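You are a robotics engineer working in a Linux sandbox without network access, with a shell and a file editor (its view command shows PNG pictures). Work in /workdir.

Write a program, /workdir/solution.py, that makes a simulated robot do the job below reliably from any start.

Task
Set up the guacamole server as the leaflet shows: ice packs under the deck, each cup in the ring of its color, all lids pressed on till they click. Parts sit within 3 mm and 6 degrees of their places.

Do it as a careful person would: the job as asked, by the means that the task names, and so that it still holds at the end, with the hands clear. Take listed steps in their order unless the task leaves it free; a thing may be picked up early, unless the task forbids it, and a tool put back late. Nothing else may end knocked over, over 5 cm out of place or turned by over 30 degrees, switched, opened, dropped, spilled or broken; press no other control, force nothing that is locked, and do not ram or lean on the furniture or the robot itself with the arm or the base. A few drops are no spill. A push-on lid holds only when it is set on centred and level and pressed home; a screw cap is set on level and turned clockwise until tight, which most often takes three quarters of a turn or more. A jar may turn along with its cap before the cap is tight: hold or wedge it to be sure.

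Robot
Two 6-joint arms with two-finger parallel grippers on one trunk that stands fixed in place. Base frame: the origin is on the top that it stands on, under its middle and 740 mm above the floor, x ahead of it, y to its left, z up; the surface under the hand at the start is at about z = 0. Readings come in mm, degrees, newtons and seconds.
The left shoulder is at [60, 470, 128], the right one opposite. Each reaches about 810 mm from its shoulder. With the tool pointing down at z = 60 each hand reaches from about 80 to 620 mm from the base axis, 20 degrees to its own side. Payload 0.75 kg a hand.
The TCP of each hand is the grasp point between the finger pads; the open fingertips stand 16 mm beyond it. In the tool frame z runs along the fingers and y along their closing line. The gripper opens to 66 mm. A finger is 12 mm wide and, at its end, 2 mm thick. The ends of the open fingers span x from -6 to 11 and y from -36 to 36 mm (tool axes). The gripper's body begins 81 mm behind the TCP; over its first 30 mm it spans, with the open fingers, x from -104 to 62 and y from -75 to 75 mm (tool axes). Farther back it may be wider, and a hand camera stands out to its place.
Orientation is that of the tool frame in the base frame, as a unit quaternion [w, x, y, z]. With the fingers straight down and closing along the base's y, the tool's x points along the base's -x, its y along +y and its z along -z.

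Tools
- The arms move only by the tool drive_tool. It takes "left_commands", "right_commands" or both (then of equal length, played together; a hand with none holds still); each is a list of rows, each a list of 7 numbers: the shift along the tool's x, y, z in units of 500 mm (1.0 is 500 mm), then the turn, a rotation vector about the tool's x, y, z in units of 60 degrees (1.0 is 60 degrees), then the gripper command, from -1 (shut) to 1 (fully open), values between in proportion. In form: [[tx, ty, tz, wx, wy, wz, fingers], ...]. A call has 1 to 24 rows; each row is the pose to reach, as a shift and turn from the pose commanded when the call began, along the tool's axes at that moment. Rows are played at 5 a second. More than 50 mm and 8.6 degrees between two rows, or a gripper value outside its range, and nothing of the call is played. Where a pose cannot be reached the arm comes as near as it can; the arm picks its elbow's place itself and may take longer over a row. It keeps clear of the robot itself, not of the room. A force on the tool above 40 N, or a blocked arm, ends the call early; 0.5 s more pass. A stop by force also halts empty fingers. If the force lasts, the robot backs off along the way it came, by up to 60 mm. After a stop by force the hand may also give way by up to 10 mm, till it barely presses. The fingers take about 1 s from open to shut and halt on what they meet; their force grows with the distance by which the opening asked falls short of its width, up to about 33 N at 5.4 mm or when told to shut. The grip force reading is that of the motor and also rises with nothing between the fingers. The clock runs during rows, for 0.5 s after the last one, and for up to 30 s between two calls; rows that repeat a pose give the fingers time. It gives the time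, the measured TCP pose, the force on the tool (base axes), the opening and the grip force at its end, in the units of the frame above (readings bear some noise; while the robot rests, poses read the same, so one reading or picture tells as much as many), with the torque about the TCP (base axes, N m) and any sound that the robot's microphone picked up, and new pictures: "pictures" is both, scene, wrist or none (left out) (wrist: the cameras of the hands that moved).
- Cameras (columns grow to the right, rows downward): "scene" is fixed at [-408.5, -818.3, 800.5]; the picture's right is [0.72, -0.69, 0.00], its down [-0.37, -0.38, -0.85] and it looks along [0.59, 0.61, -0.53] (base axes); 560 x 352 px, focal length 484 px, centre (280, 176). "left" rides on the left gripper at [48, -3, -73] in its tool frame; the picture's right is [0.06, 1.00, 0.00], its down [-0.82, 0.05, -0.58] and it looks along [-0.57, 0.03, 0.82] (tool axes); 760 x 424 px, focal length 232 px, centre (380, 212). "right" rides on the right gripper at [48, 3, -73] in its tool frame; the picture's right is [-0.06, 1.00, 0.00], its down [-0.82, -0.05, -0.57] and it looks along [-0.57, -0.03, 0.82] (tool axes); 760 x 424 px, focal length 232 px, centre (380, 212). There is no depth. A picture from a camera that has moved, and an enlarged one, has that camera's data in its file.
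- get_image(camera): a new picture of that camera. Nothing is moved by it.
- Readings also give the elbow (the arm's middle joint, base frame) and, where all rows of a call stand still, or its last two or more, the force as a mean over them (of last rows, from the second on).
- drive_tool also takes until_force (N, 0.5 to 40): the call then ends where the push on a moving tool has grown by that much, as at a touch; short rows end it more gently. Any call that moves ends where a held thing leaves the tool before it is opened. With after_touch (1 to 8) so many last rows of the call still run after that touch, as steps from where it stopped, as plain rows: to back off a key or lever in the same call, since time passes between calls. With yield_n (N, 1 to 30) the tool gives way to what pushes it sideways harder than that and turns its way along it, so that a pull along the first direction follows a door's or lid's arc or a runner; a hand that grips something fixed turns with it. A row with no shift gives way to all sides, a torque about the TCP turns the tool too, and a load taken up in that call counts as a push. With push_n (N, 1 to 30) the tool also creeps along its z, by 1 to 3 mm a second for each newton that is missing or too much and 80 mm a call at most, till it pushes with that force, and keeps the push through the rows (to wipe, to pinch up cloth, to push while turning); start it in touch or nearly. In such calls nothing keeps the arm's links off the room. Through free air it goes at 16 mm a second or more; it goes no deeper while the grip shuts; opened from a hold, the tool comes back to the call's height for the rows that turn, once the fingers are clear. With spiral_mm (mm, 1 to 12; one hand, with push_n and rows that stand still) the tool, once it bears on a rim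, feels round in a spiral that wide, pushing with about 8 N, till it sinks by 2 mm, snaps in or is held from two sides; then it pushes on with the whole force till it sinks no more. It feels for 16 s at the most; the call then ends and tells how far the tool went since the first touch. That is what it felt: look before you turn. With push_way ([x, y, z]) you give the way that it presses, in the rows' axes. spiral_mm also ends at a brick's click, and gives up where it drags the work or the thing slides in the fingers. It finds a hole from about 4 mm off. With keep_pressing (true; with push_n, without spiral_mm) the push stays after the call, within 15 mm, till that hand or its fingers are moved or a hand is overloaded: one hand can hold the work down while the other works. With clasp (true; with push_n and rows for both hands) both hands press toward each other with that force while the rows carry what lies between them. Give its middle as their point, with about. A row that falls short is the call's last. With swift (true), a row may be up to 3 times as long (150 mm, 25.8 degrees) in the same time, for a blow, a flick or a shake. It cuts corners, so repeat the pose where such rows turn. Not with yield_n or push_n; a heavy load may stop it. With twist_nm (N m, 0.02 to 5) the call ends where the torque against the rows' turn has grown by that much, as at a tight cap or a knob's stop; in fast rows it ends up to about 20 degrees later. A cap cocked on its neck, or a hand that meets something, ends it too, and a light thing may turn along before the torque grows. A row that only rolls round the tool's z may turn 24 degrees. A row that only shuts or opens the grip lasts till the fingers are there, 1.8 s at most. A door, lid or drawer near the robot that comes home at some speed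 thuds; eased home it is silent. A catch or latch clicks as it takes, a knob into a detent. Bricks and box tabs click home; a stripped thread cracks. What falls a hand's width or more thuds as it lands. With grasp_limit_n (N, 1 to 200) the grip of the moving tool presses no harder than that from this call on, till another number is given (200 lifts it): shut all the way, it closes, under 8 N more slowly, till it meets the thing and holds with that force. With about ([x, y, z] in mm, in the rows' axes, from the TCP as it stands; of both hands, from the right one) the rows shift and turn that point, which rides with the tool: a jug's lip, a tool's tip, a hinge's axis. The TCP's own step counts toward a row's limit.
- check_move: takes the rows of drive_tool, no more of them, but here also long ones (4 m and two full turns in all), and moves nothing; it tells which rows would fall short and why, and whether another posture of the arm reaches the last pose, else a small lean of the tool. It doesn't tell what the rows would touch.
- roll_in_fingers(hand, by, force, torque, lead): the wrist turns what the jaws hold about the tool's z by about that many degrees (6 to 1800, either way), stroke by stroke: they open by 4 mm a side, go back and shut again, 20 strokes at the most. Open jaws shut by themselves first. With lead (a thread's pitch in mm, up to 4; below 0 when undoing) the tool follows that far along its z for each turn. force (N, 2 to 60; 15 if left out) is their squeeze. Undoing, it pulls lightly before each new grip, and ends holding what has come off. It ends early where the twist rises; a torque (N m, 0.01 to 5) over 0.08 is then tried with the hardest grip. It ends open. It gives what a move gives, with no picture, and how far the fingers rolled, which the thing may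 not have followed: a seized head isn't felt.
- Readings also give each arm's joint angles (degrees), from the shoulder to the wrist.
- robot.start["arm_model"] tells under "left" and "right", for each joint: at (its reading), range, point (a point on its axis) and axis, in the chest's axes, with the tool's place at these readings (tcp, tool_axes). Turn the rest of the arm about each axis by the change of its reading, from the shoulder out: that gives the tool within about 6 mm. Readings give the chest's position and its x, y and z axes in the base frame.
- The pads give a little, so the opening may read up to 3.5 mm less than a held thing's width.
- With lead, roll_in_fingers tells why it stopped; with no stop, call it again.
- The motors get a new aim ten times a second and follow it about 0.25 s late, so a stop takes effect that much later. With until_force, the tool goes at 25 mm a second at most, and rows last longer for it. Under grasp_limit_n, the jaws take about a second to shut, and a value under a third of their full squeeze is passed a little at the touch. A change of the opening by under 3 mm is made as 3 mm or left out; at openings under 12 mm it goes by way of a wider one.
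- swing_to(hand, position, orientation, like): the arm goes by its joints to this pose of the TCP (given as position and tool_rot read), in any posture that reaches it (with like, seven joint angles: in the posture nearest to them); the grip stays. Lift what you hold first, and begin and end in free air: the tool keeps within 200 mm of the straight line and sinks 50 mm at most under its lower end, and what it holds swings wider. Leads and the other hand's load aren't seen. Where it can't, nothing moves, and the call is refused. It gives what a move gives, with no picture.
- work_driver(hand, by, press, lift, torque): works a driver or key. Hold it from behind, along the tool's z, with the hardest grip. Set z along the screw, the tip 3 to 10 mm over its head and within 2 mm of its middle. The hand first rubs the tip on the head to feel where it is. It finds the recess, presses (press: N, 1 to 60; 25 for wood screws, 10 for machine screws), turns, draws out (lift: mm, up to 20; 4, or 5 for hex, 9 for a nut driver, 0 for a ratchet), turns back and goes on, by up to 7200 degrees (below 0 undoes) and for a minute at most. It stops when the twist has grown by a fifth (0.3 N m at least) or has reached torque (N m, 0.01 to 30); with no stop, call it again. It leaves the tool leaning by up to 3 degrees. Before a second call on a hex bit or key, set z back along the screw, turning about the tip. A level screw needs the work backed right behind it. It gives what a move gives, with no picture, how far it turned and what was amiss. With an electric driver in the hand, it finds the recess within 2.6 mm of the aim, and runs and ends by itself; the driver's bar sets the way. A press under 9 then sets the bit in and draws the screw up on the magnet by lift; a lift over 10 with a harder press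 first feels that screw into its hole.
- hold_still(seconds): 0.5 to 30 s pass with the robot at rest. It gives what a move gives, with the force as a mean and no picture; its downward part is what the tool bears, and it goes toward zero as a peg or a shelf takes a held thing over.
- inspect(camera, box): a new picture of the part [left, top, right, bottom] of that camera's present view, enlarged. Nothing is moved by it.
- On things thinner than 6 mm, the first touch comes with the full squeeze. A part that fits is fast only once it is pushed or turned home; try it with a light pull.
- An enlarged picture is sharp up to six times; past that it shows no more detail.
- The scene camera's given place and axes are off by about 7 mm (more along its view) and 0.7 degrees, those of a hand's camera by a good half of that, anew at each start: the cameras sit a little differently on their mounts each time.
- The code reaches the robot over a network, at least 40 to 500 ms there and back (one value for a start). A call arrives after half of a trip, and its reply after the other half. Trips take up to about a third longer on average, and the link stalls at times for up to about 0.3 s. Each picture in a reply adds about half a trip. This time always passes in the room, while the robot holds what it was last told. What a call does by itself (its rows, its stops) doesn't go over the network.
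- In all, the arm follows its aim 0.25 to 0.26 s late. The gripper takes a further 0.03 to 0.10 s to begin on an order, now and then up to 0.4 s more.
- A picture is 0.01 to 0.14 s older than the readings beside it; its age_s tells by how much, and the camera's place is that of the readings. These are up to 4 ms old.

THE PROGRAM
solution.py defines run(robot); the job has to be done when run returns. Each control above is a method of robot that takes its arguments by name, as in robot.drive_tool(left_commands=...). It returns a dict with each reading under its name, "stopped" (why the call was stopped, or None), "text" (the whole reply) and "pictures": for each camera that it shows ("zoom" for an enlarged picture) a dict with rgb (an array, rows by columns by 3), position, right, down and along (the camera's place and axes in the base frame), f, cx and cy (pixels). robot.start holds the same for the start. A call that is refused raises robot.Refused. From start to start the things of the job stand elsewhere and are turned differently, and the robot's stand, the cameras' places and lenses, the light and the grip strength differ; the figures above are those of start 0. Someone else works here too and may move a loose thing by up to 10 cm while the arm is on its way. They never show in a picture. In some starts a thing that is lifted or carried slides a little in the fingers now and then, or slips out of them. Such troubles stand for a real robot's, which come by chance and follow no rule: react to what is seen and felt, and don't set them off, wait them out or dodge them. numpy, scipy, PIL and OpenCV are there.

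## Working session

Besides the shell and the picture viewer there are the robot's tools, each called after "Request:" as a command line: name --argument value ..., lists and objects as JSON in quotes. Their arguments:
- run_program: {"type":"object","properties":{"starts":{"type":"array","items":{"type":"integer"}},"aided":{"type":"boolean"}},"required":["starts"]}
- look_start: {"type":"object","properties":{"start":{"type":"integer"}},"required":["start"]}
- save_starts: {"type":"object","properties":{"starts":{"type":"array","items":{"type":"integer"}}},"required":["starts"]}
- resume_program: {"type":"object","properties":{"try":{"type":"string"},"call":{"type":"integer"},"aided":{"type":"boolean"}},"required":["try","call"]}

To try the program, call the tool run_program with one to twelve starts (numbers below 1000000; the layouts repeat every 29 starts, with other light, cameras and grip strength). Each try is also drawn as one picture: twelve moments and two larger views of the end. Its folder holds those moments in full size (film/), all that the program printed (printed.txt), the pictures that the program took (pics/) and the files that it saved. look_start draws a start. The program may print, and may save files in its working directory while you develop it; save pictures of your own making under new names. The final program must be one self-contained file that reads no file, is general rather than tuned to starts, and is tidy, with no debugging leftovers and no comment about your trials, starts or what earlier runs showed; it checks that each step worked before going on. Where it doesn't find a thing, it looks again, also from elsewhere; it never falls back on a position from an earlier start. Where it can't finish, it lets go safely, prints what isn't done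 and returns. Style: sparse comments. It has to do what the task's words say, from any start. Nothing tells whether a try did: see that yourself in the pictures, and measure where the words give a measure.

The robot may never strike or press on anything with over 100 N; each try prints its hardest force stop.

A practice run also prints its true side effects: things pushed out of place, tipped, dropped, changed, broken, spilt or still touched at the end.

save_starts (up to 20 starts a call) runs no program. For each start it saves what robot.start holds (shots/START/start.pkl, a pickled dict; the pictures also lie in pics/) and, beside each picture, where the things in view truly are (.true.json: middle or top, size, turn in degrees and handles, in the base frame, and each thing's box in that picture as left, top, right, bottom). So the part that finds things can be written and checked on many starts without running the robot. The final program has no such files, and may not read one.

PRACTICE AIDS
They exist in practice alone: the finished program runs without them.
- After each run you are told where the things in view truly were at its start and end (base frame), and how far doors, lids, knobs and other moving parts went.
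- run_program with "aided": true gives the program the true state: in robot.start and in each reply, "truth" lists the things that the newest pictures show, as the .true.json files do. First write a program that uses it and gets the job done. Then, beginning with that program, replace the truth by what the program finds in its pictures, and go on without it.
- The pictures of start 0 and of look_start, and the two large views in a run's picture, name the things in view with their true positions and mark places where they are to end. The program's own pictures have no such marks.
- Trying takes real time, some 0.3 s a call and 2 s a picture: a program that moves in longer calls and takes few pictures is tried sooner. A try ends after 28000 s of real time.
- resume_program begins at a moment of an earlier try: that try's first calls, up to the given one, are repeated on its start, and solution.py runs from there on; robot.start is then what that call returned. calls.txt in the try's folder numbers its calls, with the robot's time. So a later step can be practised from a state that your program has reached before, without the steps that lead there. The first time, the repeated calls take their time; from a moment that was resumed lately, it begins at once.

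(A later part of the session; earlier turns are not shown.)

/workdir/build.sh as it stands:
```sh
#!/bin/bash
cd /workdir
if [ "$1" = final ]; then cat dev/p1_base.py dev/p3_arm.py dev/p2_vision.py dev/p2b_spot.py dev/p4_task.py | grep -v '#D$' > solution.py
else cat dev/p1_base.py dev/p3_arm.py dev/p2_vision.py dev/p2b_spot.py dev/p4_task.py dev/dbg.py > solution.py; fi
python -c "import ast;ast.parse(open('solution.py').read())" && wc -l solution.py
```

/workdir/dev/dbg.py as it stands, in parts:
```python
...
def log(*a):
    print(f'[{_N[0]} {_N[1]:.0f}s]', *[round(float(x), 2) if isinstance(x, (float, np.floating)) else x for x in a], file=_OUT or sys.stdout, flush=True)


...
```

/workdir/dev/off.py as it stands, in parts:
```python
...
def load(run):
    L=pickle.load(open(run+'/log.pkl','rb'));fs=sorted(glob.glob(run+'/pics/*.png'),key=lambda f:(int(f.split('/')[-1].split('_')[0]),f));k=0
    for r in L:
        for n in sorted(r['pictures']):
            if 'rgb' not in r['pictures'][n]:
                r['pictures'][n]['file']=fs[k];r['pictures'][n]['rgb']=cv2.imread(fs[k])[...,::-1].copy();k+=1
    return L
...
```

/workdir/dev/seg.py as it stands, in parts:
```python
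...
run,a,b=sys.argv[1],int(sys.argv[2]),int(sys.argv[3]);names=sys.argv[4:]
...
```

```bash
cd /workdir; cat dev/p1_base.py dev/p3_arm.py
```

```text
"""Sets up the guacamole server: ice packs, deck, cups and lids, in the leaflet's order.

Lengths are in mm, angles in degrees, poses are 4 x 4 matrices in the base frame.
"""
import collections
import functools
import itertools

import cv2
import numpy as np
from numpy.linalg import inv, norm
from scipy import ndimage

UP = np.array([0., 0., 1.])


class Trouble(Exception):
    """A step did not work."""


# ---------------------------------------------------------------- geometry

def frame(p=(0, 0, 0), R=None):
    T = np.eye(4)
    T[:3, 3] = p
    if R is not None:
        T[:3, :3] = R
    return T


def turn(x=0., y=0., z=0.):
    return cv2.Rodrigues(np.radians([float(x), y, z]))[0]


def turn_of(T):
    R = T[:3, :3]
    v = np.array([R[2, 1] - R[1, 2], R[0, 2] - R[2, 0], R[1, 0] - R[0, 1]]) / 2
    return v / max(norm(v), 1e-12) * np.degrees(np.arctan2(norm(v), (np.trace(R) - 1) / 2))


def flat(x, y, z=0., yaw=0.):
    return frame((x, y, z), turn(z=yaw))


def apply(T, points):
    return np.asarray(points, float) @ T[:3, :3].T + T[:3, 3]


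def nudged(T, step):
    return frame(T[:3, 3] + step[:3], turn(*step[3:]) @ T[:3, :3])


def offset(A, B):
    """The shift and turn that take pose B to pose A."""
    return np.concatenate([A[:3, 3] - B[:3, 3], turn_of(A[:3, :3] @ B[:3, :3].T)])


def between(A, B, shift, angle):
    """Poses from A (left out) to B, in steps of at most that shift and angle."""
    gap = offset(B, A)
    count = int(max(norm(gap[:3]) / shift, norm(gap[3:]) / angle)) + 1
    return [nudged(A, gap * (k + 1) / count) for k in range(count)]


def raised(T, dz):
    return frame(T[:3, 3] + dz * UP, T[:3, :3])


def bearing(v):
    return np.degrees(np.arctan2(v[1], v[0]))


def tilt_of(T):
    return np.degrees(np.arccos(np.clip(T[2, 2], -1, 1)))


def wrap(angle, period=360):
    return (angle + period / 2) % period - period / 2


def unit(v):
    return v / (norm(v, axis=-1, keepdims=True) + 1e-12)


def pointing(heading, lean=0.):
    """Fingers down, the camera looking toward heading, the tips leaning that way."""
    return turn(z=heading) @ turn(y=180 - lean)


# ---------------------------------------------------------------- arms

SHOULDERS = {'left': np.array([60., 470., 128.]), 'right': np.array([60., -470., 128.])}
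AXES = np.eye(3)[[2, 1, 1, 2, 1, 2]]
UPPER_ARM, FOREARM, HAND = np.array([60., 0., 300.]), 300., 199.7
LINKS = [0 * UP, UPPER_ARM, FOREARM * UP, 0 * UP, HAND * UP, 0 * UP]
JOINT_RANGE = np.array([[-150, -60, 24, -80, 12, -168], [150, 67, 165, 80, 120, 168]])
STIFFNESS = np.array([0.75, 4.6, 4., 0.18, 0.65, 0.18])  # N m per degree
LONGEST = 600.
FULL_OPENING = 66.
PADS = 10 * UP


def forward(q):
    R, p = np.eye(3), np.zeros(3)
    for angle, axis, link in zip(q, AXES, LINKS):
        R = R @ turn(*(angle * axis))
        p = p + R @ link
    return frame(p, R)


def joint_rates(q, point):
    return np.array([offset(forward(q + e) @ frame(point), forward(q) @ frame(point)) for e in 0.01 * np.eye(6)]).T * 100


def backward(T):
    wrist = T[:3, 3] - HAND * T[:3, 2]
    span, upper = norm(wrist), norm(UPPER_ARM)
    kink = np.arctan2(UPPER_ARM[0], UPPER_ARM[2])
    bend = np.arccos(np.clip((span ** 2 - upper ** 2 - FOREARM ** 2) / (2 * upper * FOREARM), -1, 1))
    lift = np.arccos(wrist[2] / span) - np.arctan2(FOREARM * np.sin(bend), upper + FOREARM * np.cos(bend))
    q = [bearing(wrist), np.degrees(lift - kink), np.degrees(bend + kink)]
    R = (turn(z=q[0]) @ turn(y=q[1] + q[2])).T @ T[:3, :3]
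    return np.array(q + [bearing(R[:, 2]), tilt_of(R), bearing([-R[2, 0], R[2, 1]])])


class Arm:
    """One arm. Its poses are true ones: the readings corrected by the fitted errors."""

    def __init__(self, robot, hand):
        self.robot, self.hand, self.shoulder = robot, hand, SHOULDERS[hand]
        self.errors = np.zeros(13)  # six joint offsets, the foot's shift and tilt, the camera's tilt
        self.clicks = 0
        self.read(robot.start)
        self.command, self.goal, self.aimed = self.read_pose, self.pose, self.q
        self.synced = self.parked = False
        self.opening = FULL_OPENING
        self.mount = inv(self.read_pose) @ camera_pose(robot.start['pictures'][hand])
        self.casts = []
        self.way = np.zeros(6)
        self.trim = np.zeros(6)
        self.tip = PADS  # the point that is steered, in the tool's axes

    def read(self, reply):
        w, *v = reply[self.hand + '_tool_rot']
        spin = unit(np.array(v, float)) * 2 * np.degrees(np.arctan2(norm(v), w))
        self.read_pose = frame(reply[self.hand + '_position'], turn(*spin))
        self.q = backward(frame(-self.shoulder) @ self.read_pose)
        self.width = reply[self.hand + '_gripper_width']
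        self.force = np.array(reply[self.hand + '_ft_force'], float)
        self.reply = reply
        self.clicks += any('heard' in line and ('snap' in line or 'click' in line) for line in reply['text'].splitlines())

    def foot(self, errors):
        return frame(self.shoulder + errors[6:9], turn(*errors[9:11]))

    def pose_at(self, q, errors=None):
        errors = self.errors if errors is None else errors
        return self.foot(errors) @ forward(q + errors[:6])

    def camera_at(self, q, errors=None):
        errors = self.errors if errors is None else errors
        return self.pose_at(q, errors) @ frame(R=turn(*errors[11:])) @ self.mount

    @property
    def pose(self):
        return self.pose_at(self.q)

    def joints_for(self, T):
        return backward(inv(self.foot(self.errors)) @ T) - self.errors[:6]

    def leeway(self, T):
        """Degrees left to the nearest joint limit; below zero the pose is out of reach."""
        q = self.joints_for(T)
        return min((q - JOINT_RANGE[0]).min(), (JOINT_RANGE[1] - q).min())

    def aim(self, q, push):
        """The pose to command so that the soft, sticking joints rest at q and press down with push newtons."""
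        out = norm(forward(q)[:2, 3])
        sag = np.array([0, -0.0021 * out, -0.4, 0, 0, 0])
        friction = np.array([0.12, 0.0013 * out, 0.35, 0.17, 0.17, 0.2])
        give = -push * np.degrees(joint_rates(q, 16 * UP)[2]) / 1000 / STIFFNESS if push else 0
        return frame(self.shoulder) @ forward(q + sag + friction * self.way + give)

    def play(self, aims, **options):
        grip = float(np.clip(2 * self.opening / FULL_OPENING - 1, -1, 1))
        aims = [T for A, B in zip([self.command] + aims, aims) for T in between(A, B, 48, 7.4)]
        while aims:
            steps = [inv(self.command) @ T for T in aims[:24]]
            steps = list(itertools.takewhile(lambda D: norm(turn_of(D)) < 100, steps))
            part, aims = aims[:len(steps)], aims[len(steps):]
            rows = [[*(D[:3, 3] / 500).tolist(), *(turn_of(D) / 60).tolist(), grip] for D in steps]
            try:
                self.read(self.robot.drive_tool(**{self.hand + '_commands': rows}, **options))
            except self.robot.Refused as refusal:
                raise Trouble(f'a move of the {self.hand} hand was refused: {refusal}')
            if self.reply['stopped']:
                log('stopped', self.hand, self.reply['stopped'])  #D
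                self.command, self.goal, self.aimed = self.read_pose, self.pose, self.q
                self.synced, self.trim = False, np.zeros(6)
                raise Trouble(f'the {self.hand} hand was stopped: {self.reply["stopped"]}')
            self.command = part[-1]

    def follow(self, path, pace=40., **options):
        """Goes through a list of joint vectors at pace mm a row, easing in and out."""
        knots = [self.aimed] + [q + self.trim for q in path]
        qs = np.vstack([np.linspace(a, b, 8, endpoint=False) for a, b in zip(knots, knots[1:])] + [knots[-1]])
        poses = [forward(q) for q in qs]
        moves = np.array([offset(B, A) for A, B in zip(poses, poses[1:])])
        cost = np.maximum(norm(moves[:, :3], axis=1) / pace, norm(moves[:, 3:], axis=1) / 6.5) + 1e-9
        along = np.concatenate([[0], np.cumsum(cost)])
        speeds = np.ones(int(np.ceil(along[-1])))
        if len(speeds) > 2:
            speeds = np.concatenate([[0.35, 0.7], speeds[2:], [0.7, 0.35]])
        aims = []
        for s in np.cumsum(speeds) / speeds.sum() * along[-1]:
            q = np.array([np.interp(s, along, column) for column in qs.T])
            self.way = np.clip(self.way * [0.5, 1, 1, 1, 1, 1] + (q - self.aimed) / 0.06, -1, 1)
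            aims.append(self.aim(q, 0))
            self.aimed = q
        self.goal = self.pose_at(path[-1])
        self.play(aims, **options)

    def press(self, forces):
        self.play([self.aim(self.aimed, force) for force in forces])

    def line_to(self, T, start=None):
        return [self.joints_for(P) for P in between(self.goal if start is None else start, T, 20, 20)]

    def move(self, T, pace=20., **options):
        self.follow(self.line_to(T), pace, **options)

    def within_reach(self, T):
        """The pose, drawn in toward the shoulder as far as needed."""
        wrist = T[:3, 3] - HAND * T[:3, 2] - self.foot(self.errors)[:3, 3]
        excess = norm(wrist[:2]) - np.sqrt(LONGEST ** 2 - wrist[2] ** 2)
        return frame(-max(excess, 0) * unit(wrist * [1, 1, 0])) @ T

    def route(self, T, height, bulge=0.):
        """Poses across from here to above T, no lower than height, bowed away from the shoulder by bulge."""
        A, B = self.goal, T
        poses = []
        for t, q in zip(np.linspace(0, 1, 15), np.linspace(self.joints_for(A), self.joints_for(B), 15)):
            p = (1 - t) * A[:3, 3] + t * B[:3, 3]
            p += bulge * np.sin(np.pi * t) * unit((p - self.shoulder) * [1, 1, 0])
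            poses.append(self.within_reach(frame((*p[:2], max(p[2], height)), self.pose_at(q)[:3, :3])))
        return poses

    def travel(self, poses, pace=40.):
        self.trim = np.zeros(6)
        self.follow([q for A, B in zip([self.goal] + poses, poses) for q in self.line_to(B, A)], pace)

    def above(self, T, height):
        """The pose that high over T. A stretched arm swings up from the shoulder, which tilts the tool a little."""
        wrist = T[:3, 3] - HAND * T[:3, 2] - self.shoulder
        excess = norm(wrist[:2]) - np.sqrt(max(norm(wrist), 545) ** 2 - (wrist[2] + height) ** 2)
        spin = np.degrees(max(excess, 0) / HAND) * unit(np.cross(wrist, UP))
        way = UP - T[:3, 1] * T[2, 1] * (abs(T[2, 1]) > 0.1)
        return nudged(T @ frame(self.tip), np.append(height * way, spin)) @ frame(-self.tip)

    def lift(self, height):
        self.move(self.above(self.goal, height), 10)

    def way_to(self, T):
        return offset(T @ frame(self.tip), self.pose @ frame(self.tip))

    def lower(self, T, heights):
        """Steps down toward T, keeping the tip on its line; tells whether the way was free.

        The big joints never reverse on the way; the light wrist joints take out what is amiss.
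        """
        for height in heights:
            self.move(self.above(T, height), 4)
            miss = self.way_to(self.goal)
            log('     miss', height, miss, self.force)  #D
            if miss[2] < (-2.5 if self.force[2] > 12 else -8):
                return False
            rising = self.joints_for(self.above(T, height + 1)) - self.joints_for(self.goal)
            means = np.column_stack([rising, np.eye(6)[:, 3:]])
            effects = (joint_rates(self.q, self.tip) @ means)[[0, 1, 2, 5]]
            self.trim = np.clip(self.trim + means @ np.linalg.solve(effects, miss[[0, 1, 2, 5]] * [.5, .5, .3, .5]), -2, 2)
        return True

    def touches(self, T, heights):
        """Goes down the last small steps; tells whether the fingertips met something."""
        free = min(self.force[2], 5)
        for height in heights:
            if not self.lower(T, [height]) or self.force[2] > max(free, 1) + 3:
                return True
        return False

    def rub_in(self, T, depth):
        """Feels round about T with a part that bears on an edge; tells whether it got down to within depth."""
        shift = np.zeros(3)
        for k, radius in enumerate((0, 0, 1.6, 1.6, 2, 2, 2.4, 2.4)):
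            miss = self.way_to(T)[:3]
            log('     rub', miss, self.force, 'ODD' * (k == 1))  #D
            if not depth < -miss[2] < depth + 8:
                break
            shift = np.clip(shift + miss * [1, 1, 0] + turn(z=137 * k) @ [radius, 0, 0], -6, 6)
            self.move(frame(shift - 2 * UP) @ T, 1.5)
        return -self.way_to(T)[2] < depth

    def relax(self):
        """Stops pressing: the joints are aimed at where they are."""
        self.trim = np.zeros(6)
        self.follow([self.joints_for(self.above(self.pose, height)) for height in (-2, 0.5)], 2)

    def sync(self):
        """After a stop the commanded pose is only roughly known; a swing in free air sets it."""
        if not self.synced:
            T = raised(self.read_pose, 5)
            spin = cv2.Rodrigues(T[:3, :3].copy())[0].ravel()
            quaternion = np.append(np.cos(norm(spin) / 2), np.sin(norm(spin) / 2) * unit(spin))
            try:
                self.read(self.robot.swing_to(hand=self.hand, position=T[:3, 3].tolist(),
                                              orientation=quaternion.tolist(),
                                              like=self.reply[self.hand + '_joint angles']))
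            except self.robot.Refused:
                log('sync refused')  #D
                return
            self.command, self.synced, self.goal, self.aimed = T, True, self.pose, self.q

    def grip(self, opening, rows=3, **options):
        self.opening = opening
        self.play([self.command] * rows, **options)

    def look(self):
        self.play([self.command], pictures='wrist')
        if self.hand not in self.reply['pictures']:
            return Shot(self, self.robot.get_image(camera=self.hand)['pictures'][self.hand])
        return Shot(self, self.reply['pictures'][self.hand])
```

```bash
cd /workdir; cat dev/seg.py; cat dev/resume.py; python dev/seg.py 029_start36 432 447
```

```text
import sys,re,pickle
run,a,b=sys.argv[1],int(sys.argv[2]),int(sys.argv[3]);names=sys.argv[4:]
L=pickle.load(open(f'/workdir/runs/{run}/log.pkl','rb'));lines=open(f'/workdir/runs/{run}/log.txt').read().splitlines()
import numpy as np
for i in range(a,b+1):
    r=L[i];h=[x[:-9] for x in r['call'][1] if x.endswith('commands')]
    if names and h:
        h=h[0];p=r[h+'_position'];o=[]
        for n in names:
            c=[t for t in r['truth'] or [] if n in t['name']]
            if c: t=min(c,key=lambda t:np.linalg.norm(np.subtract(t['centre'],p)));o.append(f"{n} {[int(x) for x in t['centre']]} y{t['yaw']:.0f} t{t['tilt']}")
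        print(i,h[0],p,'F',r[h+'_ft_force'],'w',r[h+'_gripper_width'],*o)
    for l in lines:
        if l.startswith(f'[{i} '): print('   ',re.sub(' +',' ',l)[:200])
"""python dev/resume.py RUN CALL 'code'  -> solution.py that restores the job's state and runs code"""
import sys,pickle,subprocess,numpy as np,base64,zlib
run,call,code=sys.argv[1],int(sys.argv[2]),sys.argv[3]
subprocess.run('./build.sh')
cal=pickle.load(open(f'runs/{run}/cal.pkl','rb'));f=[f for f in pickle.load(open(f'runs/{run}/fits.pkl','rb')) if f['i']<=call]
things=f[-1]['things'] if f else cal[1]
exec(open('dev/off.py').read().replace("def load(run)","def _load(run)"))
run=sys.argv[1];shots,_t=survey_shots('runs/'+run,22);cal=(cal[0],cal[1],Clutter(shots,_t).heights,cal[3]);casts={s.arm.hand:s.arm.casts[:9] for s in shots};L=pickle.load(open(f'runs/{run}/log.pkl','rb'))
blob=base64.b64encode(zlib.compress(pickle.dumps((cal,things,casts,L[0]['pictures']))))
open('solution.py','a').write(f'''

def _resumed(robot):
    import base64,zlib
    cal,things,casts,pics=pickle.loads(zlib.decompress(base64.b64decode({blob!r})))
    robot.start['pictures']=pics
    job=Job(robot);_JOB[:]=[job];_G[0]=cal[3];pickle.dump(cal,open('cal.pkl','wb'))
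    for a,(e,m) in zip(job.arms,cal[0]):
        a.errors,a.mount,a.casts=e,m,casts[a.hand];a.goal=a.pose;a.opening=a.width;a.sync()
    job.things=[Thing(*t) for t in things]
    c=job.clutter=Clutter.__new__(Clutter);solid=np.arange(0,400,10)[:,None,None]<cal[2]
    c.gaps=10*np.where(solid,0.5-ndimage.distance_transform_edt(solid),ndimage.distance_transform_edt(~solid)-0.5)
    tub,deck=job.parts('tub')[0],job.parts('deck')[0]
    for p in job.parts('pack'):
        if norm(p.place-tub.place)<70: p.ride_on(tub)
    if deck.pose[2,3]>30:
        tub.ride_on(deck)
        for c in job.cups():
            if c.pose[2,3]>20:
                c.pose=deck.pose@flat(*RINGS[c.colour],-15);c.ride_on(deck)
                for l in job.parts('lid'):
                    if l.pose[2,3]>40 and norm(l.place-c.place)<15: job.things.remove(l);c.kind='closed cup'
    exec({code!r},globals(),locals())
    for a in job.arms: job.park(a)
run=_wrap(_resumed)
''')
    [433 926s] in hand lid 0.91 [ 0.2 -0.1 -0.4 0. -0.1 -0. ] err [-0.7 -0.4 2.1] tilt 1 0.3
    [433 926s] locate deck 1.0 [-0. -0.1 0.1 -0. 0. -0. ] err [ 0. -1. 0.4] tilt 0 0.1
    [434 928s] miss 26 [ 0.23 -0.61 -0.28 -0.04 0.15 -0.23] [1. 1.6 3.9]
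    [435 930s] miss 18 [-0.07 -0.88 -0.36 0.14 0.25 0.15] [1.5 1.9 2.7]
    [436 931s] miss 12 [ 0.02 -0.87 -0.87 -0.02 0.28 0.22] [0.5 1. 3.3]
    [438 935s] down lid [ 0.4 1. 1.7 0.1 -0.5 0.6] F [ 0.6 1.9 11.1]
    [438 935s] rub [-0.68 -1.06 -1.68] [ 0.6 1.9 11.1] 
    [439 936s] press 10 [-0.82 -0.9 -1.5 -0.19 0.58 -0.59] [-0.7 0.4 16.5]
    [440 938s] press 13 [-1.01 -0.62 -1.38 -0.03 0.54 -0.75] [-1.2 -2.7 18.9]
    [441 939s] TEXT heard: snap
    [441 939s] press 16 [-0.6 -0.62 -0.68 -0.03 0.54 -0.75] [ 2.1 5.6 24. ]
    [444 944s] stopped right stopped in row 1 (right hand): the force on the tool passed its limit at 122 N (the readings are from after the stop); the commanded pose is now the measured one
    [444 944s] TROUBLE the right hand was stopped: stopped in row 1 (right hand): the force on the tool passed its limit at 122 N (the readings are from after the stop); the commanded pose is now the meas
    [447 949s] route right 0.0 [274.41 -89.76 199.08] [274.51 -88.87 170.78] 
```

```bash
cd /workdir; cat dev/dbg.py 2>/dev/null || ls dev; cat build.sh
```

```text
# ---- development harness
import pickle, time, traceback, sys, copy
np.set_printoptions(precision=2, suppress=True, linewidth=220, legacy='1.25')
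_OUT = None
_N = [0, 0.]
_TRUTH = []


def log(*a):
    print(f'[{_N[0]} {_N[1]:.0f}s]', *[round(float(x), 2) if isinstance(x, (float, np.floating)) else x for x in a], file=_OUT or sys.stdout, flush=True)


def truth(name, p):
    c = [t for t in _TRUTH if name in t['name']]
    if not c:
        return None
    t = min(c, key=lambda t: norm(np.array(t['centre'][:2]) - p[:2]))
    return t['centre'], t['yaw'], t['tilt'], t['foot_top_z']


_G = [np.eye(4)]
_NAMES = {'ice tub': 'tub', 'ice pack': 'pack', 'cup deck': 'deck', 'cup lid': 'lid'}
_MID = dict(tub=25, pack=10, deck=17.5, lid=10.5, cup=23); _MID['closed cup'] = 23


def _true(thing, tr=None):
    p = apply(_G[0] @ thing.pose, _MID[thing.kind] * UP)
    c = [t for t in tr or _TRUTH if _NAMES.get(t['name'], t['name']) == thing.name.replace('closed ', '')]
    if not c: return p, None
    return p, min(c, key=lambda t: norm(t['centre'] - p))


def note(tag, job=None, shots=None, thing=None, share=None, before=None, arm=None, T=None):
    if tag == 'survey':
        _JOB[:] = [job]
        tr = [t for c in job.robot.calls for t in c['truth'] or []]
        pr = [(p, t['centre']) for p, t in (_true(x, tr) for x in job.things) if t]
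        if pr:
            A, B = np.array(pr)[:, 0, :2], np.array(pr)[:, 1, :2]; a, b = A - A.mean(0), B - B.mean(0)
            R = turn(z=np.degrees(np.arctan2((a[:, 0] * b[:, 1] - a[:, 1] * b[:, 0]).sum(), (a * b).sum())))
            _G[0] = frame((*(B.mean(0) - R[:2, :2] @ A.mean(0)), 0), R); log('survey err', norm(a @ R[:2, :2].T - b, axis=1).round(1))
        log('survey', [(t.name, t.place.round().tolist(), round(support(t, shots, job.things), 2)) for t in job.things])
        for a in job.arms: log(a.errors)
        pickle.dump(([(a.errors, a.mount) for a in job.arms], [(t.kind, t.pose, t.colour) for t in job.things], job.clutter.heights, _G[0]), open('cal.pkl', 'wb'))
    elif share is not None:
        p, t = _true(thing); d = offset(thing.pose, before)
        if tag == 'in hand': d = d @ np.kron(np.eye(2), thing.base.pose[:3, :3])
        log(' ', tag, thing.name, round(share, 2), d.round(1), *(('err', (p - t['centre']).round(1), 'tilt', t['tilt'], round(tilt_of(thing.pose), 1)) if t else ()))
        _FITS.append(dict(i=_N[0], tag=tag, share=share, k=job.things.index(thing) if thing in job.things else -1, before=before, things=[(t.kind, t.pose, t.colour) for t in job.things]))
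    else:
        log(' ', tag, thing.name, offset(arm.pose, T).round(1), 'F', arm.force)


_FITS = []


_JOB = []
_SEEN = {}


def _watch(r, tr):
    if not _JOB or not tr: return
    job = _JOB[0]
    for thing in job.things:
        if thing.base in job.arms:
            a = copy.copy(thing.base); a.read(r)
            p = apply(_G[0] @ a.pose @ thing.on_base, _MID[thing.kind] * UP)
            c = [t for t in tr if _NAMES.get(t['name'], t['name']) == thing.name.replace('closed ', '')]
            if not c: continue
            t = min(c, key=lambda t: norm(t['centre'] - p))
            now = apply(inv(_G[0] @ a.pose), t['centre'])
            if thing not in _SEEN or norm(now - _SEEN[thing]) > 3.8:
                log('   TRUE in hand' if thing not in _SEEN else '   TRUE SLIDE', thing.name, now.round(1), 'tilt', t['tilt'], t['centre'], 'w', a.width); _SEEN[thing] = now
        else:
            _SEEN.pop(thing, None)


class _Spy:
    def __init__(s, robot):
        s._r = robot; s.Refused = robot.Refused; s.calls = []
        s.start = s._keep('start', {}, robot.start)

    def _keep(s, name, k, r):
        r = dict(r); t = r.pop('truth', None)
        if t: _TRUTH[:] = t
        c = dict(r); c['truth'] = t; c['call'] = (name, k)
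        c['pictures'] = {n: {a: b for a, b in p.items() if a != 'rgb'} for n, p in r.get('pictures', {}).items()}
        s.calls.append(c); _N[0] = len(s.calls) - 1; _N[1] = r.get('time_s', _N[1])
        _watch(r, t)
        for line in r['text'].split('\n'):
            if not line.startswith(('left', 'right', 'chest', 'time_s', 'stopped', 'taken', 'stops so far')) and 'times;' not in line: log('  TEXT', line)
        return r

    def __getattr__(s, name):
        return lambda **k: s._keep(name, k, getattr(s._r, name)(**k))


def _wrap(f):
    def run(robot):
        global _OUT
        _OUT = open('log.txt', 'w'); spy = _Spy(robot)
        try:
            f(spy)
        except Exception:
            log(traceback.format_exc()); print('EXC', traceback.format_exc()[-300:])
        log('cpu', time.process_time())
        pickle.dump(_FITS, open('fits.pkl', 'wb'))
        pickle.dump(spy.calls, open('log.pkl', 'wb'))
    return run


run = _wrap(run)
#!/bin/bash
cd /workdir
if [ "$1" = final ]; then cat dev/p1_base.py dev/p3_arm.py dev/p2_vision.py dev/p2b_spot.py dev/p4_task.py | grep -v '#D$' > solution.py
else cat dev/p1_base.py dev/p3_arm.py dev/p2_vision.py dev/p2b_spot.py dev/p4_task.py dev/dbg.py > solution.py; fi
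python -c "import ast;ast.parse(open('solution.py').read())" && wc -l solution.py
```

```bash
cd /workdir; python dev/seg.py 029_start36 420 447 lid 'purple cup' 'white cup' | cut -c1-210; grep -n "gripped lid\|touch" runs/029_start36/log.txt | cut -c1-150
```

```text
420 r [545.5, -395.6, 77.0] F [2.0, 1.1, 3.6] w 39.6 lid [542, -393, 11] y-29 t0 purple cup [346, -88, 51] y29 t0 white cup [267, -87, 51] y-71 t0
421 r [545.3, -395.6, 76.5] F [1.3, 1.2, 3.3] w 39.6 lid [542, -393, 11] y-29 t0 purple cup [346, -88, 51] y29 t0 white cup [267, -87, 51] y-71 t0
    [421 903s] locate lid 1.0 [-0.1 1.1 -0. -0. 0. -0. ] err [ 1.5 -0.8 -0.5] tilt 0 0.0
    [421 903s] route right 0.0 [ 552.8 -394.66 71. ] [ 552.88 -395.2 75. ] 
422 r [546.2, -394.6, 68.8] F [3.3, -0.2, 3.6] w 39.6 lid [542, -393, 11] y-29 t0 purple cup [346, -88, 51] y29 t0 white cup [267, -87, 51] y-71 t0
423 r [545.1, -394.1, 53.8] F [2.6, -0.4, 4.0] w 39.6 lid [542, -393, 11] y-29 t0 purple cup [346, -88, 51] y29 t0 white cup [267, -87, 51] y-71 t0
    [423 907s] miss 27 [-0.71 0.32 -1.81 -0.1 0.13 0.22] [ 2.6 -0.4 4. ]
424 r [543.3, -393.8, 39.3] F [4.5, 1.1, 2.7] w 39.6 lid [542, -393, 11] y-29 t0 purple cup [346, -88, 51] y29 t0 white cup [267, -87, 51] y-71 t0
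    [424 909s] miss 15 [ 1.07 0.05 0.78 -0.18 -0.12 -0.28] [4.5 1.1 2.7]
425 r [543.9, -393.6, 29.5] F [-1.2, -0.3, 3.2] w 39.6 lid [542, -393, 11] y-29 t0 purple cup [346, -88, 51] y29 t0 white cup [267, -87, 51] y-71 t0
    [425 910s] miss 5 [ 0.39 -0.15 0.57 -0.24 0.11 0.14] [-1.2 -0.3 3.2]
426 r [544.1, -393.7, 27.5] F [2.9, 0.3, 2.9] w 39.6 lid [542, -393, 11] y-29 t0 purple cup [346, -88, 51] y29 t0 white cup [267, -87, 51] y-71 t0
    [426 912s] miss 2.5 [ 0.19 -0.05 0.07 -0.24 0.11 0.15] [2.9 0.3 2.9]
427 r [544.1, -393.6, 26.4] F [-3.3, -0.2, 6.4] w 39.5 lid [542, -393, 11] y-28 t0 purple cup [346, -88, 51] y29 t0 white cup [267, -87, 51] y-71 t0
    [427 913s] miss 0 [ 0.18 -0.15 -1.33 -0.23 0.1 -0.1 ] [-3.3 -0.2 6.4]
    [427 913s] touch -1.33
428 r [543.9, -393.4, 26.6] F [0.6, 0.6, -3.5] w 39.6 lid [542, -393, 11] y-29 t0 purple cup [346, -88, 51] y29 t0 white cup [267, -87, 51] y-71 t0
429 r [544.3, -393.1, 27.4] F [2.7, 0.5, -0.2] w 14.3 lid [542, -392, 11] y-29 t0 purple cup [346, -88, 51] y29 t0 white cup [267, -87, 51] y-71 t0
    [429 916s] gripped lid 14.3 [-0.01 0.6 -2.01 0.34 -0.09 0.2 ]
430 r [543.1, -393.3, 60.4] F [1.2, -0.1, -6.0] w 14.3 lid [541, -392, 44] y-29 t0 purple cup [346, -88, 51] y29 t0 white cup [267, -87, 51] y-71 t0
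    [430 918s] TRUE in hand lid [ 2.2 1.5 19.3] tilt 0 [541.0, -392.0, 44.0] w 14.3
431 r [542.9, -393.4, 61.2] F [0.9, 0.9, -6.2] w 14.3 lid [541, -392, 45] y-29 t0 purple cup [346, -88, 51] y29 t0 white cup [267, -87, 51] y-71 t0
    [431 920s] in hand lid 0.75 [ 0.6 -0. 1.2 0. 0.1 -0. ] err [ 0.2 -1.6 2.4] tilt 0 0.4
    [431 920s] route right 3.88 [275.52 -87.73 134.12] [ 414.06 -241.14 155. ] 
432 r [272.5, -93.9, 133.8] F [1.0, 0.8, 4.0] w 14.3 lid [268, -86, 118] y17 t1 purple cup [346, -88, 51] y29 t0 white cup [267, -87, 51] y-71 t0
433 r [272.5, -94.1, 133.3] F [1.0, 1.7, 3.5] w 14.3 lid [268, -86, 117] y17 t1 purple cup [346, -88, 51] y29 t0 white cup [267, -87, 51] y-71 t0
    [433 926s] in hand lid 0.91 [ 0.2 -0.1 -0.4 0. -0.1 -0. ] err [-0.7 -0.4 2.1] tilt 1 0.3
    [433 926s] locate deck 1.0 [-0. -0.1 0.1 -0. 0. -0. ] err [ 0. -1. 0.4] tilt 0 0.1
434 r [272.0, -95.2, 119.1] F [1.0, 1.6, 3.9] w 14.3 lid [267, -87, 103] y17 t1 purple cup [346, -88, 51] y29 t0 white cup [267, -87, 51] y-71 t0
    [434 928s] miss 26 [ 0.23 -0.61 -0.28 -0.04 0.15 -0.23] [1. 1.6 3.9]
435 r [272.3, -94.9, 111.2] F [1.5, 1.9, 2.7] w 14.3 lid [267, -87, 95] y16 t1 purple cup [346, -88, 51] y29 t0 white cup [267, -87, 51] y-71 t0
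    [435 930s] miss 18 [-0.07 -0.88 -0.36 0.14 0.25 0.15] [1.5 1.9 2.7]
436 r [272.2, -95.0, 105.7] F [0.5, 1.0, 3.3] w 14.3 lid [267, -87, 90] y16 t1 purple cup [346, -88, 51] y29 t0 white cup [267, -87, 51] y-71 t0
    [436 931s] miss 12 [ 0.02 -0.87 -0.87 -0.02 0.28 0.22] [0.5 1. 3.3]
437 r [272.5, -94.7, 94.7] F [1.7, 4.6, 8.3] w 14.3 lid [268, -86, 79] y17 t1 purple cup [346, -88, 51] y29 t0 white cup [267, -87, 51] y-71 t0
438 r [272.8, -94.9, 94.5] F [0.6, 1.9, 11.1] w 14.3 lid [268, -86, 79] y17 t0 purple cup [346, -88, 51] y29 t0 white cup [267, -87, 51] y-71 t0
    [438 935s] down lid [ 0.4 1. 1.7 0.1 -0.5 0.6] F [ 0.6 1.9 11.1]
    [438 935s] rub [-0.68 -1.06 -1.68] [ 0.6 1.9 11.1] 
439 r [272.9, -95.1, 94.3] F [-0.7, 0.4, 16.5] w 14.3 lid [268, -87, 79] y17 t0 purple cup [346, -88, 51] y29 t0 white cup [267, -87, 51] y-71 t0
    [439 936s] press 10 [-0.82 -0.9 -1.5 -0.19 0.58 -0.59] [-0.7 0.4 16.5]
440 r [273.1, -95.3, 94.2] F [-1.2, -2.7, 18.9] w 14.3 lid [268, -87, 79] y17 t0 purple cup [346, -88, 51] y29 t0 white cup [267, -87, 51] y-71 t0
    [440 938s] press 13 [-1.01 -0.62 -1.38 -0.03 0.54 -0.75] [-1.2 -2.7 18.9]
441 r [272.7, -95.3, 93.5] F [2.1, 5.6, 24.0] w 14.3 lid [267, -87, 78] y17 t0 purple cup [346, -88, 51] y29 t0 white cup [267, -87, 51] y-71 t0
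    [441 939s] TEXT heard: snap
    [441 939s] press 16 [-0.6 -0.62 -0.68 -0.03 0.54 -0.75] [ 2.1 5.6 24. ]
442 r [272.6, -95.2, 93.4] F [1.2, 2.7, 9.1] w 14.3 lid [267, -87, 78] y17 t0 purple cup [346, -88, 51] y29 t0 white cup [267, -87, 51] y-71 t0
443 r [272.3, -95.9, 94.0] F [0.0, -1.6, -6.1] w 14.3 lid [267, -88, 78] y17 t0 purple cup [346, -88, 51] y29 t0 white cup [267, -88, 52] y-71 t0
444 r [272.4, -94.4, 98.7] F [-1.2, -2.0, 0.4] w 24.4 lid [270, -80, 78] y-16 t0 purple cup [350, -82, 51] y20 t0 white cup [270, -80, 51] y-104 t0
    [444 944s] stopped right stopped in row 1 (right hand): the force on the tool passed its limit at 122 N (the readings are from after the stop); the commanded pose is now the measured one
    [444 944s] TROUBLE the right hand was stopped: stopped in row 1 (right hand): the force on the tool passed its limit at 122 N (the readings are from after the stop); the commanded pose is now the meas
445 r [272.3, -94.6, 98.2] F [-3.0, -4.4, 0.1] w 44.2 lid [270, -80, 78] y-16 t0 purple cup [350, -82, 51] y20 t0 white cup [270, -80, 51] y-104 t0
446 r [272.5, -94.1, 140.2] F [1.0, 1.8, -5.4] w 44.2 lid [270, -80, 78] y-16 t0 purple cup [350, -82, 51] y20 t0 white cup [270, -80, 51] y-104 t0
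    [447 949s] route right 0.0 [274.41 -89.76 199.08] [274.51 -88.87 170.78] 
274:[317 710s] gripped lid 14.3 [ 1.75 -1.33  0.42  0.02  0.01  0.2 ]
305:[345 763s] gripped lid 14.1 [ 0.38 -0.   -0.7  -0.22 -0.2   0.06]
336:[373 816s] gripped lid 14.3 [ 0.71  0.2  -0.06  0.04 -0.    0.51]
367:[401 866s] gripped lid 14.3 [-0.06 -0.14  0.29  0.05 -0.22 -0.48]
397:[427 913s] touch -1.33
398:[429 916s] gripped lid 14.3 [-0.01  0.6  -2.01  0.34 -0.09  0.2 ]
```

```bash
cd /workdir; python - <<'E'
import pickle
L=pickle.load(open('runs/029_start36/log.pkl','rb'))
for i in range(440,447):
    r=L[i]; k=r['call'][1]
    print(i,r['call'][0],{a:( [[round(x*500,1) for x in row[:3]]+[round(x*60,2) for x in row[3:6]]+[round(row[6],2)] for row in b] if a.endswith('commands') else b) for a,b in k.items()})
    print('   ',' | '.join(l for l in r['text'].split('\n') if l.startswith(('right','time','stop','heard')))[:600])
E
cat runs/029_start36/printed.txt | cut -c1-400
```

```text
440 drive_tool {'right_commands': [[0.4, -0.1, 1.6, 0.03, 0.21, -0.01, -1.0], [0.9, -0.2, 3.1, 0.06, 0.43, -0.01, -1.0], [0.9, -0.2, 3.1, 0.06, 0.43, -0.01, -1.0]]}
    time_s: 937.6 | right_position: [273.1, -95.3, 94.2] | right_tool_rot: [-0.024, -0.506, 0.862, -0.006] | right_ft_force: [-1.2, -2.7, 18.9] | right_wrist_torque: [0.3, -0.14, -0.03] | right_gripper_width: 14.3 | right_grasp_force: 32.5 | right_joint angles: [60.0, 19.5, 0.0, 89.3, 0.8, 73.9, -1.0] | right_elbow: [137.8, -334.0, 390.9] | right joints allow a turn about the tool's z of: [170.0, -170.0]
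441 drive_tool {'right_commands': [[0.4, -0.1, 1.6, 0.03, 0.21, -0.01, -1.0], [0.9, -0.2, 3.1, 0.06, 0.43, -0.01, -1.0], [0.9, -0.2, 3.1, 0.06, 0.43, -0.01, -1.0]]}
    time_s: 939.1 | right_position: [272.7, -95.3, 93.5] | right_tool_rot: [-0.024, -0.506, 0.862, -0.006] | right_ft_force: [2.1, 5.6, 24.0] | right_wrist_torque: [-0.11, 0.1, 0.0] | right_gripper_width: 14.3 | right_grasp_force: 32.3 | right_joint angles: [60.1, 19.6, 0.0, 89.4, 0.8, 73.7, -1.0] | right_elbow: [137.8, -334.0, 390.9] | right joints allow a turn about the tool's z of: [170.0, -170.0] | heard: snap
442 drive_tool {'right_commands': [[-2.2, 0.6, -8.3, -0.15, -1.14, 0.03, -1.0], [-3.6, 1.0, -13.5, -0.24, -1.85, 0.05, -1.0]]}
    time_s: 940.4 | right_position: [272.6, -95.2, 93.4] | right_tool_rot: [-0.024, -0.505, 0.863, -0.006] | right_ft_force: [1.2, 2.7, 9.1] | right_wrist_torque: [0.12, -0.22, 0.07] | right_gripper_width: 14.3 | right_grasp_force: 32.7 | right_joint angles: [60.1, 19.6, 0.0, 89.4, 0.8, 73.7, -0.9] | right_elbow: [137.8, -334.0, 390.9] | right joints allow a turn about the tool's z of: [170.0, -170.0]
443 drive_tool {'right_commands': [[-1.3, 1.3, -2.9, 0.03, -0.56, -0.23, -1.0], [-2.1, 1.6, -2.4, 0.19, -0.83, -0.49, -1.0], [-4.2, 1.9, -9.1, 0.27, -1.86, -0.63, -1.0], [-4.6, 1.5, -16.2, 0.27, -2.44, -0.58, -1.0], [-4.6, 1.3, -16.8, 0.27, -2.44, -0.55, -1.0]]}
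    time_s: 942.2 | right_position: [272.3, -95.9, 94.0] | right_tool_rot: [-0.024, -0.508, 0.861, -0.008] | right_ft_force: [0.0, -1.6, -6.1] | right_wrist_torque: [0.23, -0.03, -0.05] | right_gripper_width: 14.3 | right_grasp_force: 33.6 | right_joint angles: [60.1, 19.6, 0.0, 89.3, 0.6, 74.1, -1.1] | right_elbow: [137.8, -334.0, 390.9] | right joints allow a turn about the tool's z of: [170.0, -170.0]
444 drive_tool {'right_commands': [[-0.0, 0.0, 0.0, 0.0, -0.0, -0.0, -0.26], [-0.0, 0.0, 0.0, 0.0, -0.0, -0.0, -0.26], [-0.0, 0.0, 0.0, 0.0, -0.0, -0.0, -0.26], [-0.0, 0.0, 0.0, 0.0, -0.0, -0.0, -0.26]]}
    time_s: 943.7 | right_position: [272.4, -94.4, 98.7] | right_tool_rot: [-0.022, -0.508, 0.861, -0.005] | right_ft_force: [-1.2, -2.0, 0.4] | right_mean force: [-6.76, -11.43, 14.32] | right_wrist_torque: [0.15, -0.16, -0.01] | right_gripper_width: 24.4 | right_grasp_force: 0.0 | right_joint angles: [60.2, 19.2, 0.0, 88.9, 0.7, 74.4, -1.1] | right_elbow: [137.1, -334.8, 392.1] | right joints allow a turn about the tool's z of: [170.0, -170.0] | stops so far: 1, the hardest at 122 N | stopped in row 1 (right hand): the force on the tool passed its limit at 122 N (the readings are from after the 
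445 drive_tool {'right_commands': [[-0.0, 0.0, 0.0, -0.0, 0.0, 0.0, 0.35], [-0.0, 0.0, 0.0, -0.0, 0.0, 0.0, 0.35], [-0.0, 0.0, 0.0, -0.0, 0.0, 0.0, 0.35]]}
    time_s: 945.5 | right_position: [272.3, -94.6, 98.2] | right_tool_rot: [-0.023, -0.508, 0.861, -0.006] | right_ft_force: [-3.0, -4.4, 0.1] | right_mean force: [-2.08, -3.6, 0.73] | right_wrist_torque: [0.24, -0.08, -0.01] | right_gripper_width: 44.2 | right_grasp_force: 0.1 | right_joint angles: [60.2, 19.3, 0.0, 88.9, 0.7, 74.4, -1.1] | right_elbow: [137.1, -334.8, 392.1] | right joints allow a turn about the tool's z of: [170.0, -170.0] | stops so far: 1, the hardest at 122 N
446 drive_tool {'right_commands': [[-2.9, -0.2, -18.4, 0.19, -2.04, -0.3, 0.35], [-2.4, -0.1, -25.2, 0.18, -2.04, -0.31, 0.35], [-1.5, 0.0, -34.9, 0.16, -2.04, -0.33, 0.35], [-0.9, 0.2, -44.7, 0.14, -2.04, -0.36, 0.35], [-0.3, 0.4, -51.5, 0.13, -2.04, -0.39, 0.35], [0.0, 0.4, -54.9, 0.12, -2.04, -0.4, 0.35]]}
    time_s: 947.6 | right_position: [272.5, -94.1, 140.2] | right_tool_rot: [-0.019, -0.509, 0.861, -0.003] | right_ft_force: [1.0, 1.8, -5.4] | right_wrist_torque: [0.25, -0.09, -0.02] | right_gripper_width: 44.2 | right_grasp_force: 0.2 | right_joint angles: [60.2, 17.1, 0.0, 84.0, 0.7, 81.1, -1.2] | right_elbow: [132.1, -343.9, 397.0] | right joints allow a turn about the tool's z of: [170.0, -170.0] | stops so far: 1, the hardest at 122 N
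Trying again: the right hand was stopped: stopped in row 1 (right hand): the force on the tool passed its limit at 122 N (the readings are from after the stop); the commanded pose is now the measured one
The server is set up.
```

```bash
cd /workdir; cat > dev/raw.py <<'E'
"""python dev/raw.py 'code' -> solution.py with plain helpers"""
import sys
open('solution.py','w').write('''
import numpy as np
def run(robot):
    H=[None]
    def d(rows,h=None,tag='',**k):
        h=h or H[0]
        r=robot.drive_tool(**{h+'_commands':[[x[0]/500,x[1]/500,x[2]/500,*([y/60 for y in x[3:6]] if len(x)>4 else (0,0,0)),x[-1]/33-1] for x in rows]},**k)
        p=np.array(r[h+'_position']);o=[]
        for t in r.get('truth') or []:
            if np.linalg.norm((t['centre']-p)[:2])<25 and ('cup' in t['name']) or t['name'] in('ice tub','green cup'): o.append(f"{t['name'][:5]}{[int(x) for x in t['centre']]}y{t['yaw']:.0f}t{t['tilt']}")
        print(tag,r['time_s'],r[h+'_position'],'F',r[h+'_ft_force'],'w',r[h+'_gripper_width'],r[h+'_grasp_force'],*o,(r['stopped'] or '')[55:85])
        return r
    '''+sys.argv[1].replace('\n','\n    ')+'\n')
E
python dev/raw.py "H[0]='right'
d([[0,0,0,24.3]]*4)
d([[0,0,0,24.3]]*2)"
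```

```text
(no output)
```

Request:
resume_program --try "029_start36" --call 443 --aided true

```text
start 36: the program ran to its end; ended at 945 s after 2 calls; force stops 0; side effects: none; picture: runs/030_start36/film.png
truly, at the start (base frame, mm): ice tub middle [301.0, -16.0, 25.0], turned -90.0 degrees; ice pack middle [407.0, 262.0, 10.0], turned -72.0 degrees; ice pack middle [469.0, 38.0, 10.0], turned 4.0 degrees; cup deck middle [198.0, 269.0, 18.0], turned 74.0 degrees; green cup middle [302.0, -183.0, 23.0], turned -6.0 degrees; red cup middle [332.0, -412.0, 23.0], turned 69.0 degrees; purple cup middle [559.0, -287.0, 23.0], turned -15.0 degrees; yellow cup middle [424.0, -193.0, 23.0], turned -25.0 degrees; white cup middle [291.0, -302.0, 23.0], turned -86.0 degrees; cup lid middle [68.0, -147.0, 11.0], turned 81.0 degrees; cup lid middle [132.0, 49.0, 11.0], turned 57.0 degrees; cup lid middle [198.0, -364.0, 11.0], turned 26.0 degrees; cup lid middle [542.0, -393.0, 11.0], turned -29.0 degrees; cup lid middle [444.0, -83.0, 11.0], turned -90.0 degrees; tall glass middle [427.0, -498.0, 45.0], turned -90.0 degrees; pit collar middle [342.0, -493.0, 12.0], turned -90.0 degrees
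truly, at the end (base frame, mm): ice tub middle [301.0, -16.0, 25.0], turned -90.0 degrees; ice pack middle [300.0, 40.0, 16.0], turned -90.0 degrees; ice pack middle [299.0, -69.0, 16.0], turned 90.0 degrees; cup deck middle [300.0, -15.0, 61.0], turned -90.0 degrees; green cup middle [345.0, -16.0, 51.0], turned -7.0 degrees; red cup middle [345.0, 57.0, 51.0], turned -127.0 degrees; purple cup middle [345.0, -88.0, 51.0], turned 29.0 degrees; yellow cup middle [267.0, 57.0, 51.0], turned 7.0 degrees; white cup middle [267.0, -88.0, 51.0], turned -71.0 degrees; cup lid middle [345.0, -16.0, 78.0], turned 47.0 degrees; cup lid middle [267.0, 57.0, 78.0], turned 9.0 degrees; cup lid middle [345.0, -88.0, 78.0], turned 42.0 degrees; cup lid middle [267.0, -88.0, 78.0], turned 17.0 degrees; cup lid middle [345.0, 57.0, 78.0], turned -62.0 degrees; clamp knob middle [152.0, 700.0, 10.0], turned -90.0 degrees; lever rod middle [377.0, 726.0, 7.0], turned 90.0 degrees
 943.6 [271.9, -95.8, 94.3] F [-1.4, -0.5, -0.4] w 24.4 0.1 ice t[301, -16, 25]y-90t0 green[345, -16, 51]y-7t0 white[267, -88, 51]y-71t0 cup l[267, -88, 78]y17t0 
 944.9 [271.9, -95.7, 94.3] F [-1.2, -1.3, 0.9] w 24.4 0.1 ice t[301, -16, 25]y-90t0 green[345, -16, 51]y-7t0 white[267, -88, 51]y-71t0 cup l[267, -88, 78]y17t0
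```

```bash
cd /workdir; python dev/seg.py 025_start35 309 318 lid | cut -c1-170; python - <<'E'
import pickle
for run,ii in (('025_start35',(315,316)),('021_start22',(321,322)),('020_start4',(383,384)),('020_start0',(268,269,270,271))):
  L=pickle.load(open(f'runs/{run}/log.pkl','rb'))
  for i in ii:
    r=L[i]; k=r['call'][1]
    h=[a[:-9] for a in k if a.endswith('commands')][0]
    rows=k[h+'_commands']
    print(run,i,h,len(rows),[round(x*500,1) for x in rows[-1][:3]],round(rows[-1][6],2),r[h+'_position'],r[h+'_tool_rot'],r[h+'_ft_force'],r.get(h+'_mean force'),r[h+'_gripper_width'],(r['stopped'] or '')[:90])
E
```

```text
309 r [358.8, 42.7, 94.0] F [-7.2, -13.7, -0.4] w 14.3 lid [354, 54, 79] y-81 t0
310 r [358.9, 43.0, 93.9] F [-4.6, -9.8, 6.3] w 14.3 lid [354, 54, 79] y-81 t0
    [310 653s] down lid [ 0.4 0.7 2.1 0.2 -0.3 0.1] F [-4.6 -9.8 6.3]
311 r [358.9, 42.9, 93.8] F [6.0, 9.5, 16.9] w 14.3 lid [354, 54, 79] y-82 t0
    [311 655s] press 10 [ 0.42 0.62 2.05 0.25 -0.12 0.1 ] [ 6. 9.5 16.9]
312 r [358.9, 42.9, 93.8] F [-2.4, -4.9, 15.5] w 14.3 lid [354, 54, 79] y-82 t0
    [312 656s] press 13 [ 0.42 0.63 2.03 0.18 -0.01 0.06] [-2.4 -4.9 15.5]
313 r [359.0, 42.6, 92.9] F [5.2, 9.0, 21.9] w 14.3 lid [354, 54, 78] y-81 t0
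    [313 658s] TEXT heard: snap
    [313 658s] press 16 [ 0.54 0.34 1.08 -0.04 0.11 0.16] [ 5.2 9. 21.9]
314 r [359.0, 42.9, 92.8] F [-2.4, -5.7, 4.9] w 14.3 lid [354, 54, 78] y-81 t0
315 r [359.6, 43.3, 92.8] F [0.8, -0.2, 2.9] w 14.3 lid [355, 54, 78] y-81 t0
316 r [360.5, 42.2, 96.3] F [-8.2, -14.6, -2.7] w 19.5 lid [355, 54, 78] y-85 t0
    [316 662s] stopped right stopped in row 1 (right hand): the force on the tool passed its limit at 64 N (the readings are from after the stop); the commanded pose is n
    [316 662s] TROUBLE the right hand was stopped: stopped in row 1 (right hand): the force on the tool passed its limit at 64 N (the readings are from after the stop); t
317 r [361.3, 42.0, 96.0] F [0.5, 2.2, 0.4] w 39.5 lid [357, 55, 78] y-95 t0
318 r [360.4, 42.8, 142.0] F [6.0, 9.2, -2.0] w 39.5 lid [357, 55, 78] y-95 t0
025_start35 315 right 1 [-3.9, -0.3, -5.1] -1.0 [359.6, 43.3, 92.8] [0.132, -0.496, 0.855, 0.067] [0.8, -0.2, 2.9] None 14.3 
025_start35 316 right 4 [0.0, 0.0, -0.0] -0.26 [360.5, 42.2, 96.3] [0.136, -0.495, 0.855, 0.068] [-8.2, -14.6, -2.7] [-4.91, -10.5, 5.99] 19.5 stopped in row 1 (right hand): the force on the tool passed its limit at 64 N (the reading
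021_start22 321 right 1 [-2.3, 1.4, -5.0] -1.0 [117.4, 98.7, 95.1] [0.03, -0.635, 0.768, 0.074] [-2.1, -16.0, -3.4] None 14.3 
021_start22 322 right 4 [0.0, 0.0, 0.0] -0.26 [118.8, 99.4, 95.3] [0.032, -0.634, 0.769, 0.077] [-0.1, 3.8, 2.9] [0.24, 0.79, 2.48] 24.2 
020_start4 383 right 1 [-2.6, -0.3, -5.1] -1.0 [355.9, 29.7, 90.6] [0.074, -0.517, 0.852, 0.033] [2.3, 6.7, 7.6] None 14.4 
020_start4 384 right 4 [0.0, -0.0, 0.0] -0.26 [354.2, 30.0, 92.4] [0.074, -0.517, 0.852, 0.033] [-7.2, -11.9, -2.8] [-3.66, -6.69, -0.94] 24.3 
020_start0 268 left 2 [0.5, -1.5, 6.3] -1.0 [279.2, 145.9, 105.6] [0.008, 0.415, 0.909, -0.015] [1.6, -1.2, 3.5] None 14.2 
020_start0 269 left 6 [0.4, 0.3, 12.3] -1.0 [277.4, 143.9, 95.3] [0.008, 0.417, 0.909, -0.017] [-1.6, -0.4, 5.9] None 14.2 
020_start0 270 left 3 [2.4, 0.7, 4.5] -1.0 [276.9, 144.1, 93.4] [0.007, 0.419, 0.908, -0.018] [-1.9, -0.7, 10.8] None 14.2 
020_start0 271 left 3 [3.4, 1.0, 6.3] -1.0 [277.2, 144.8, 92.9] [0.006, 0.419, 0.908, -0.015] [-1.1, -0.4, 19.4] None 14.5 
```

```bash
cd /workdir; python dev/raw.py "H[0]='right'
d([[0,0,0,0]]*5)
d([[0,0,0,0]]*3)
d([[0,0,0,24.3]]*4)
d([[0,0,0,24.3]]*2)"
```

```text
(no output)
```

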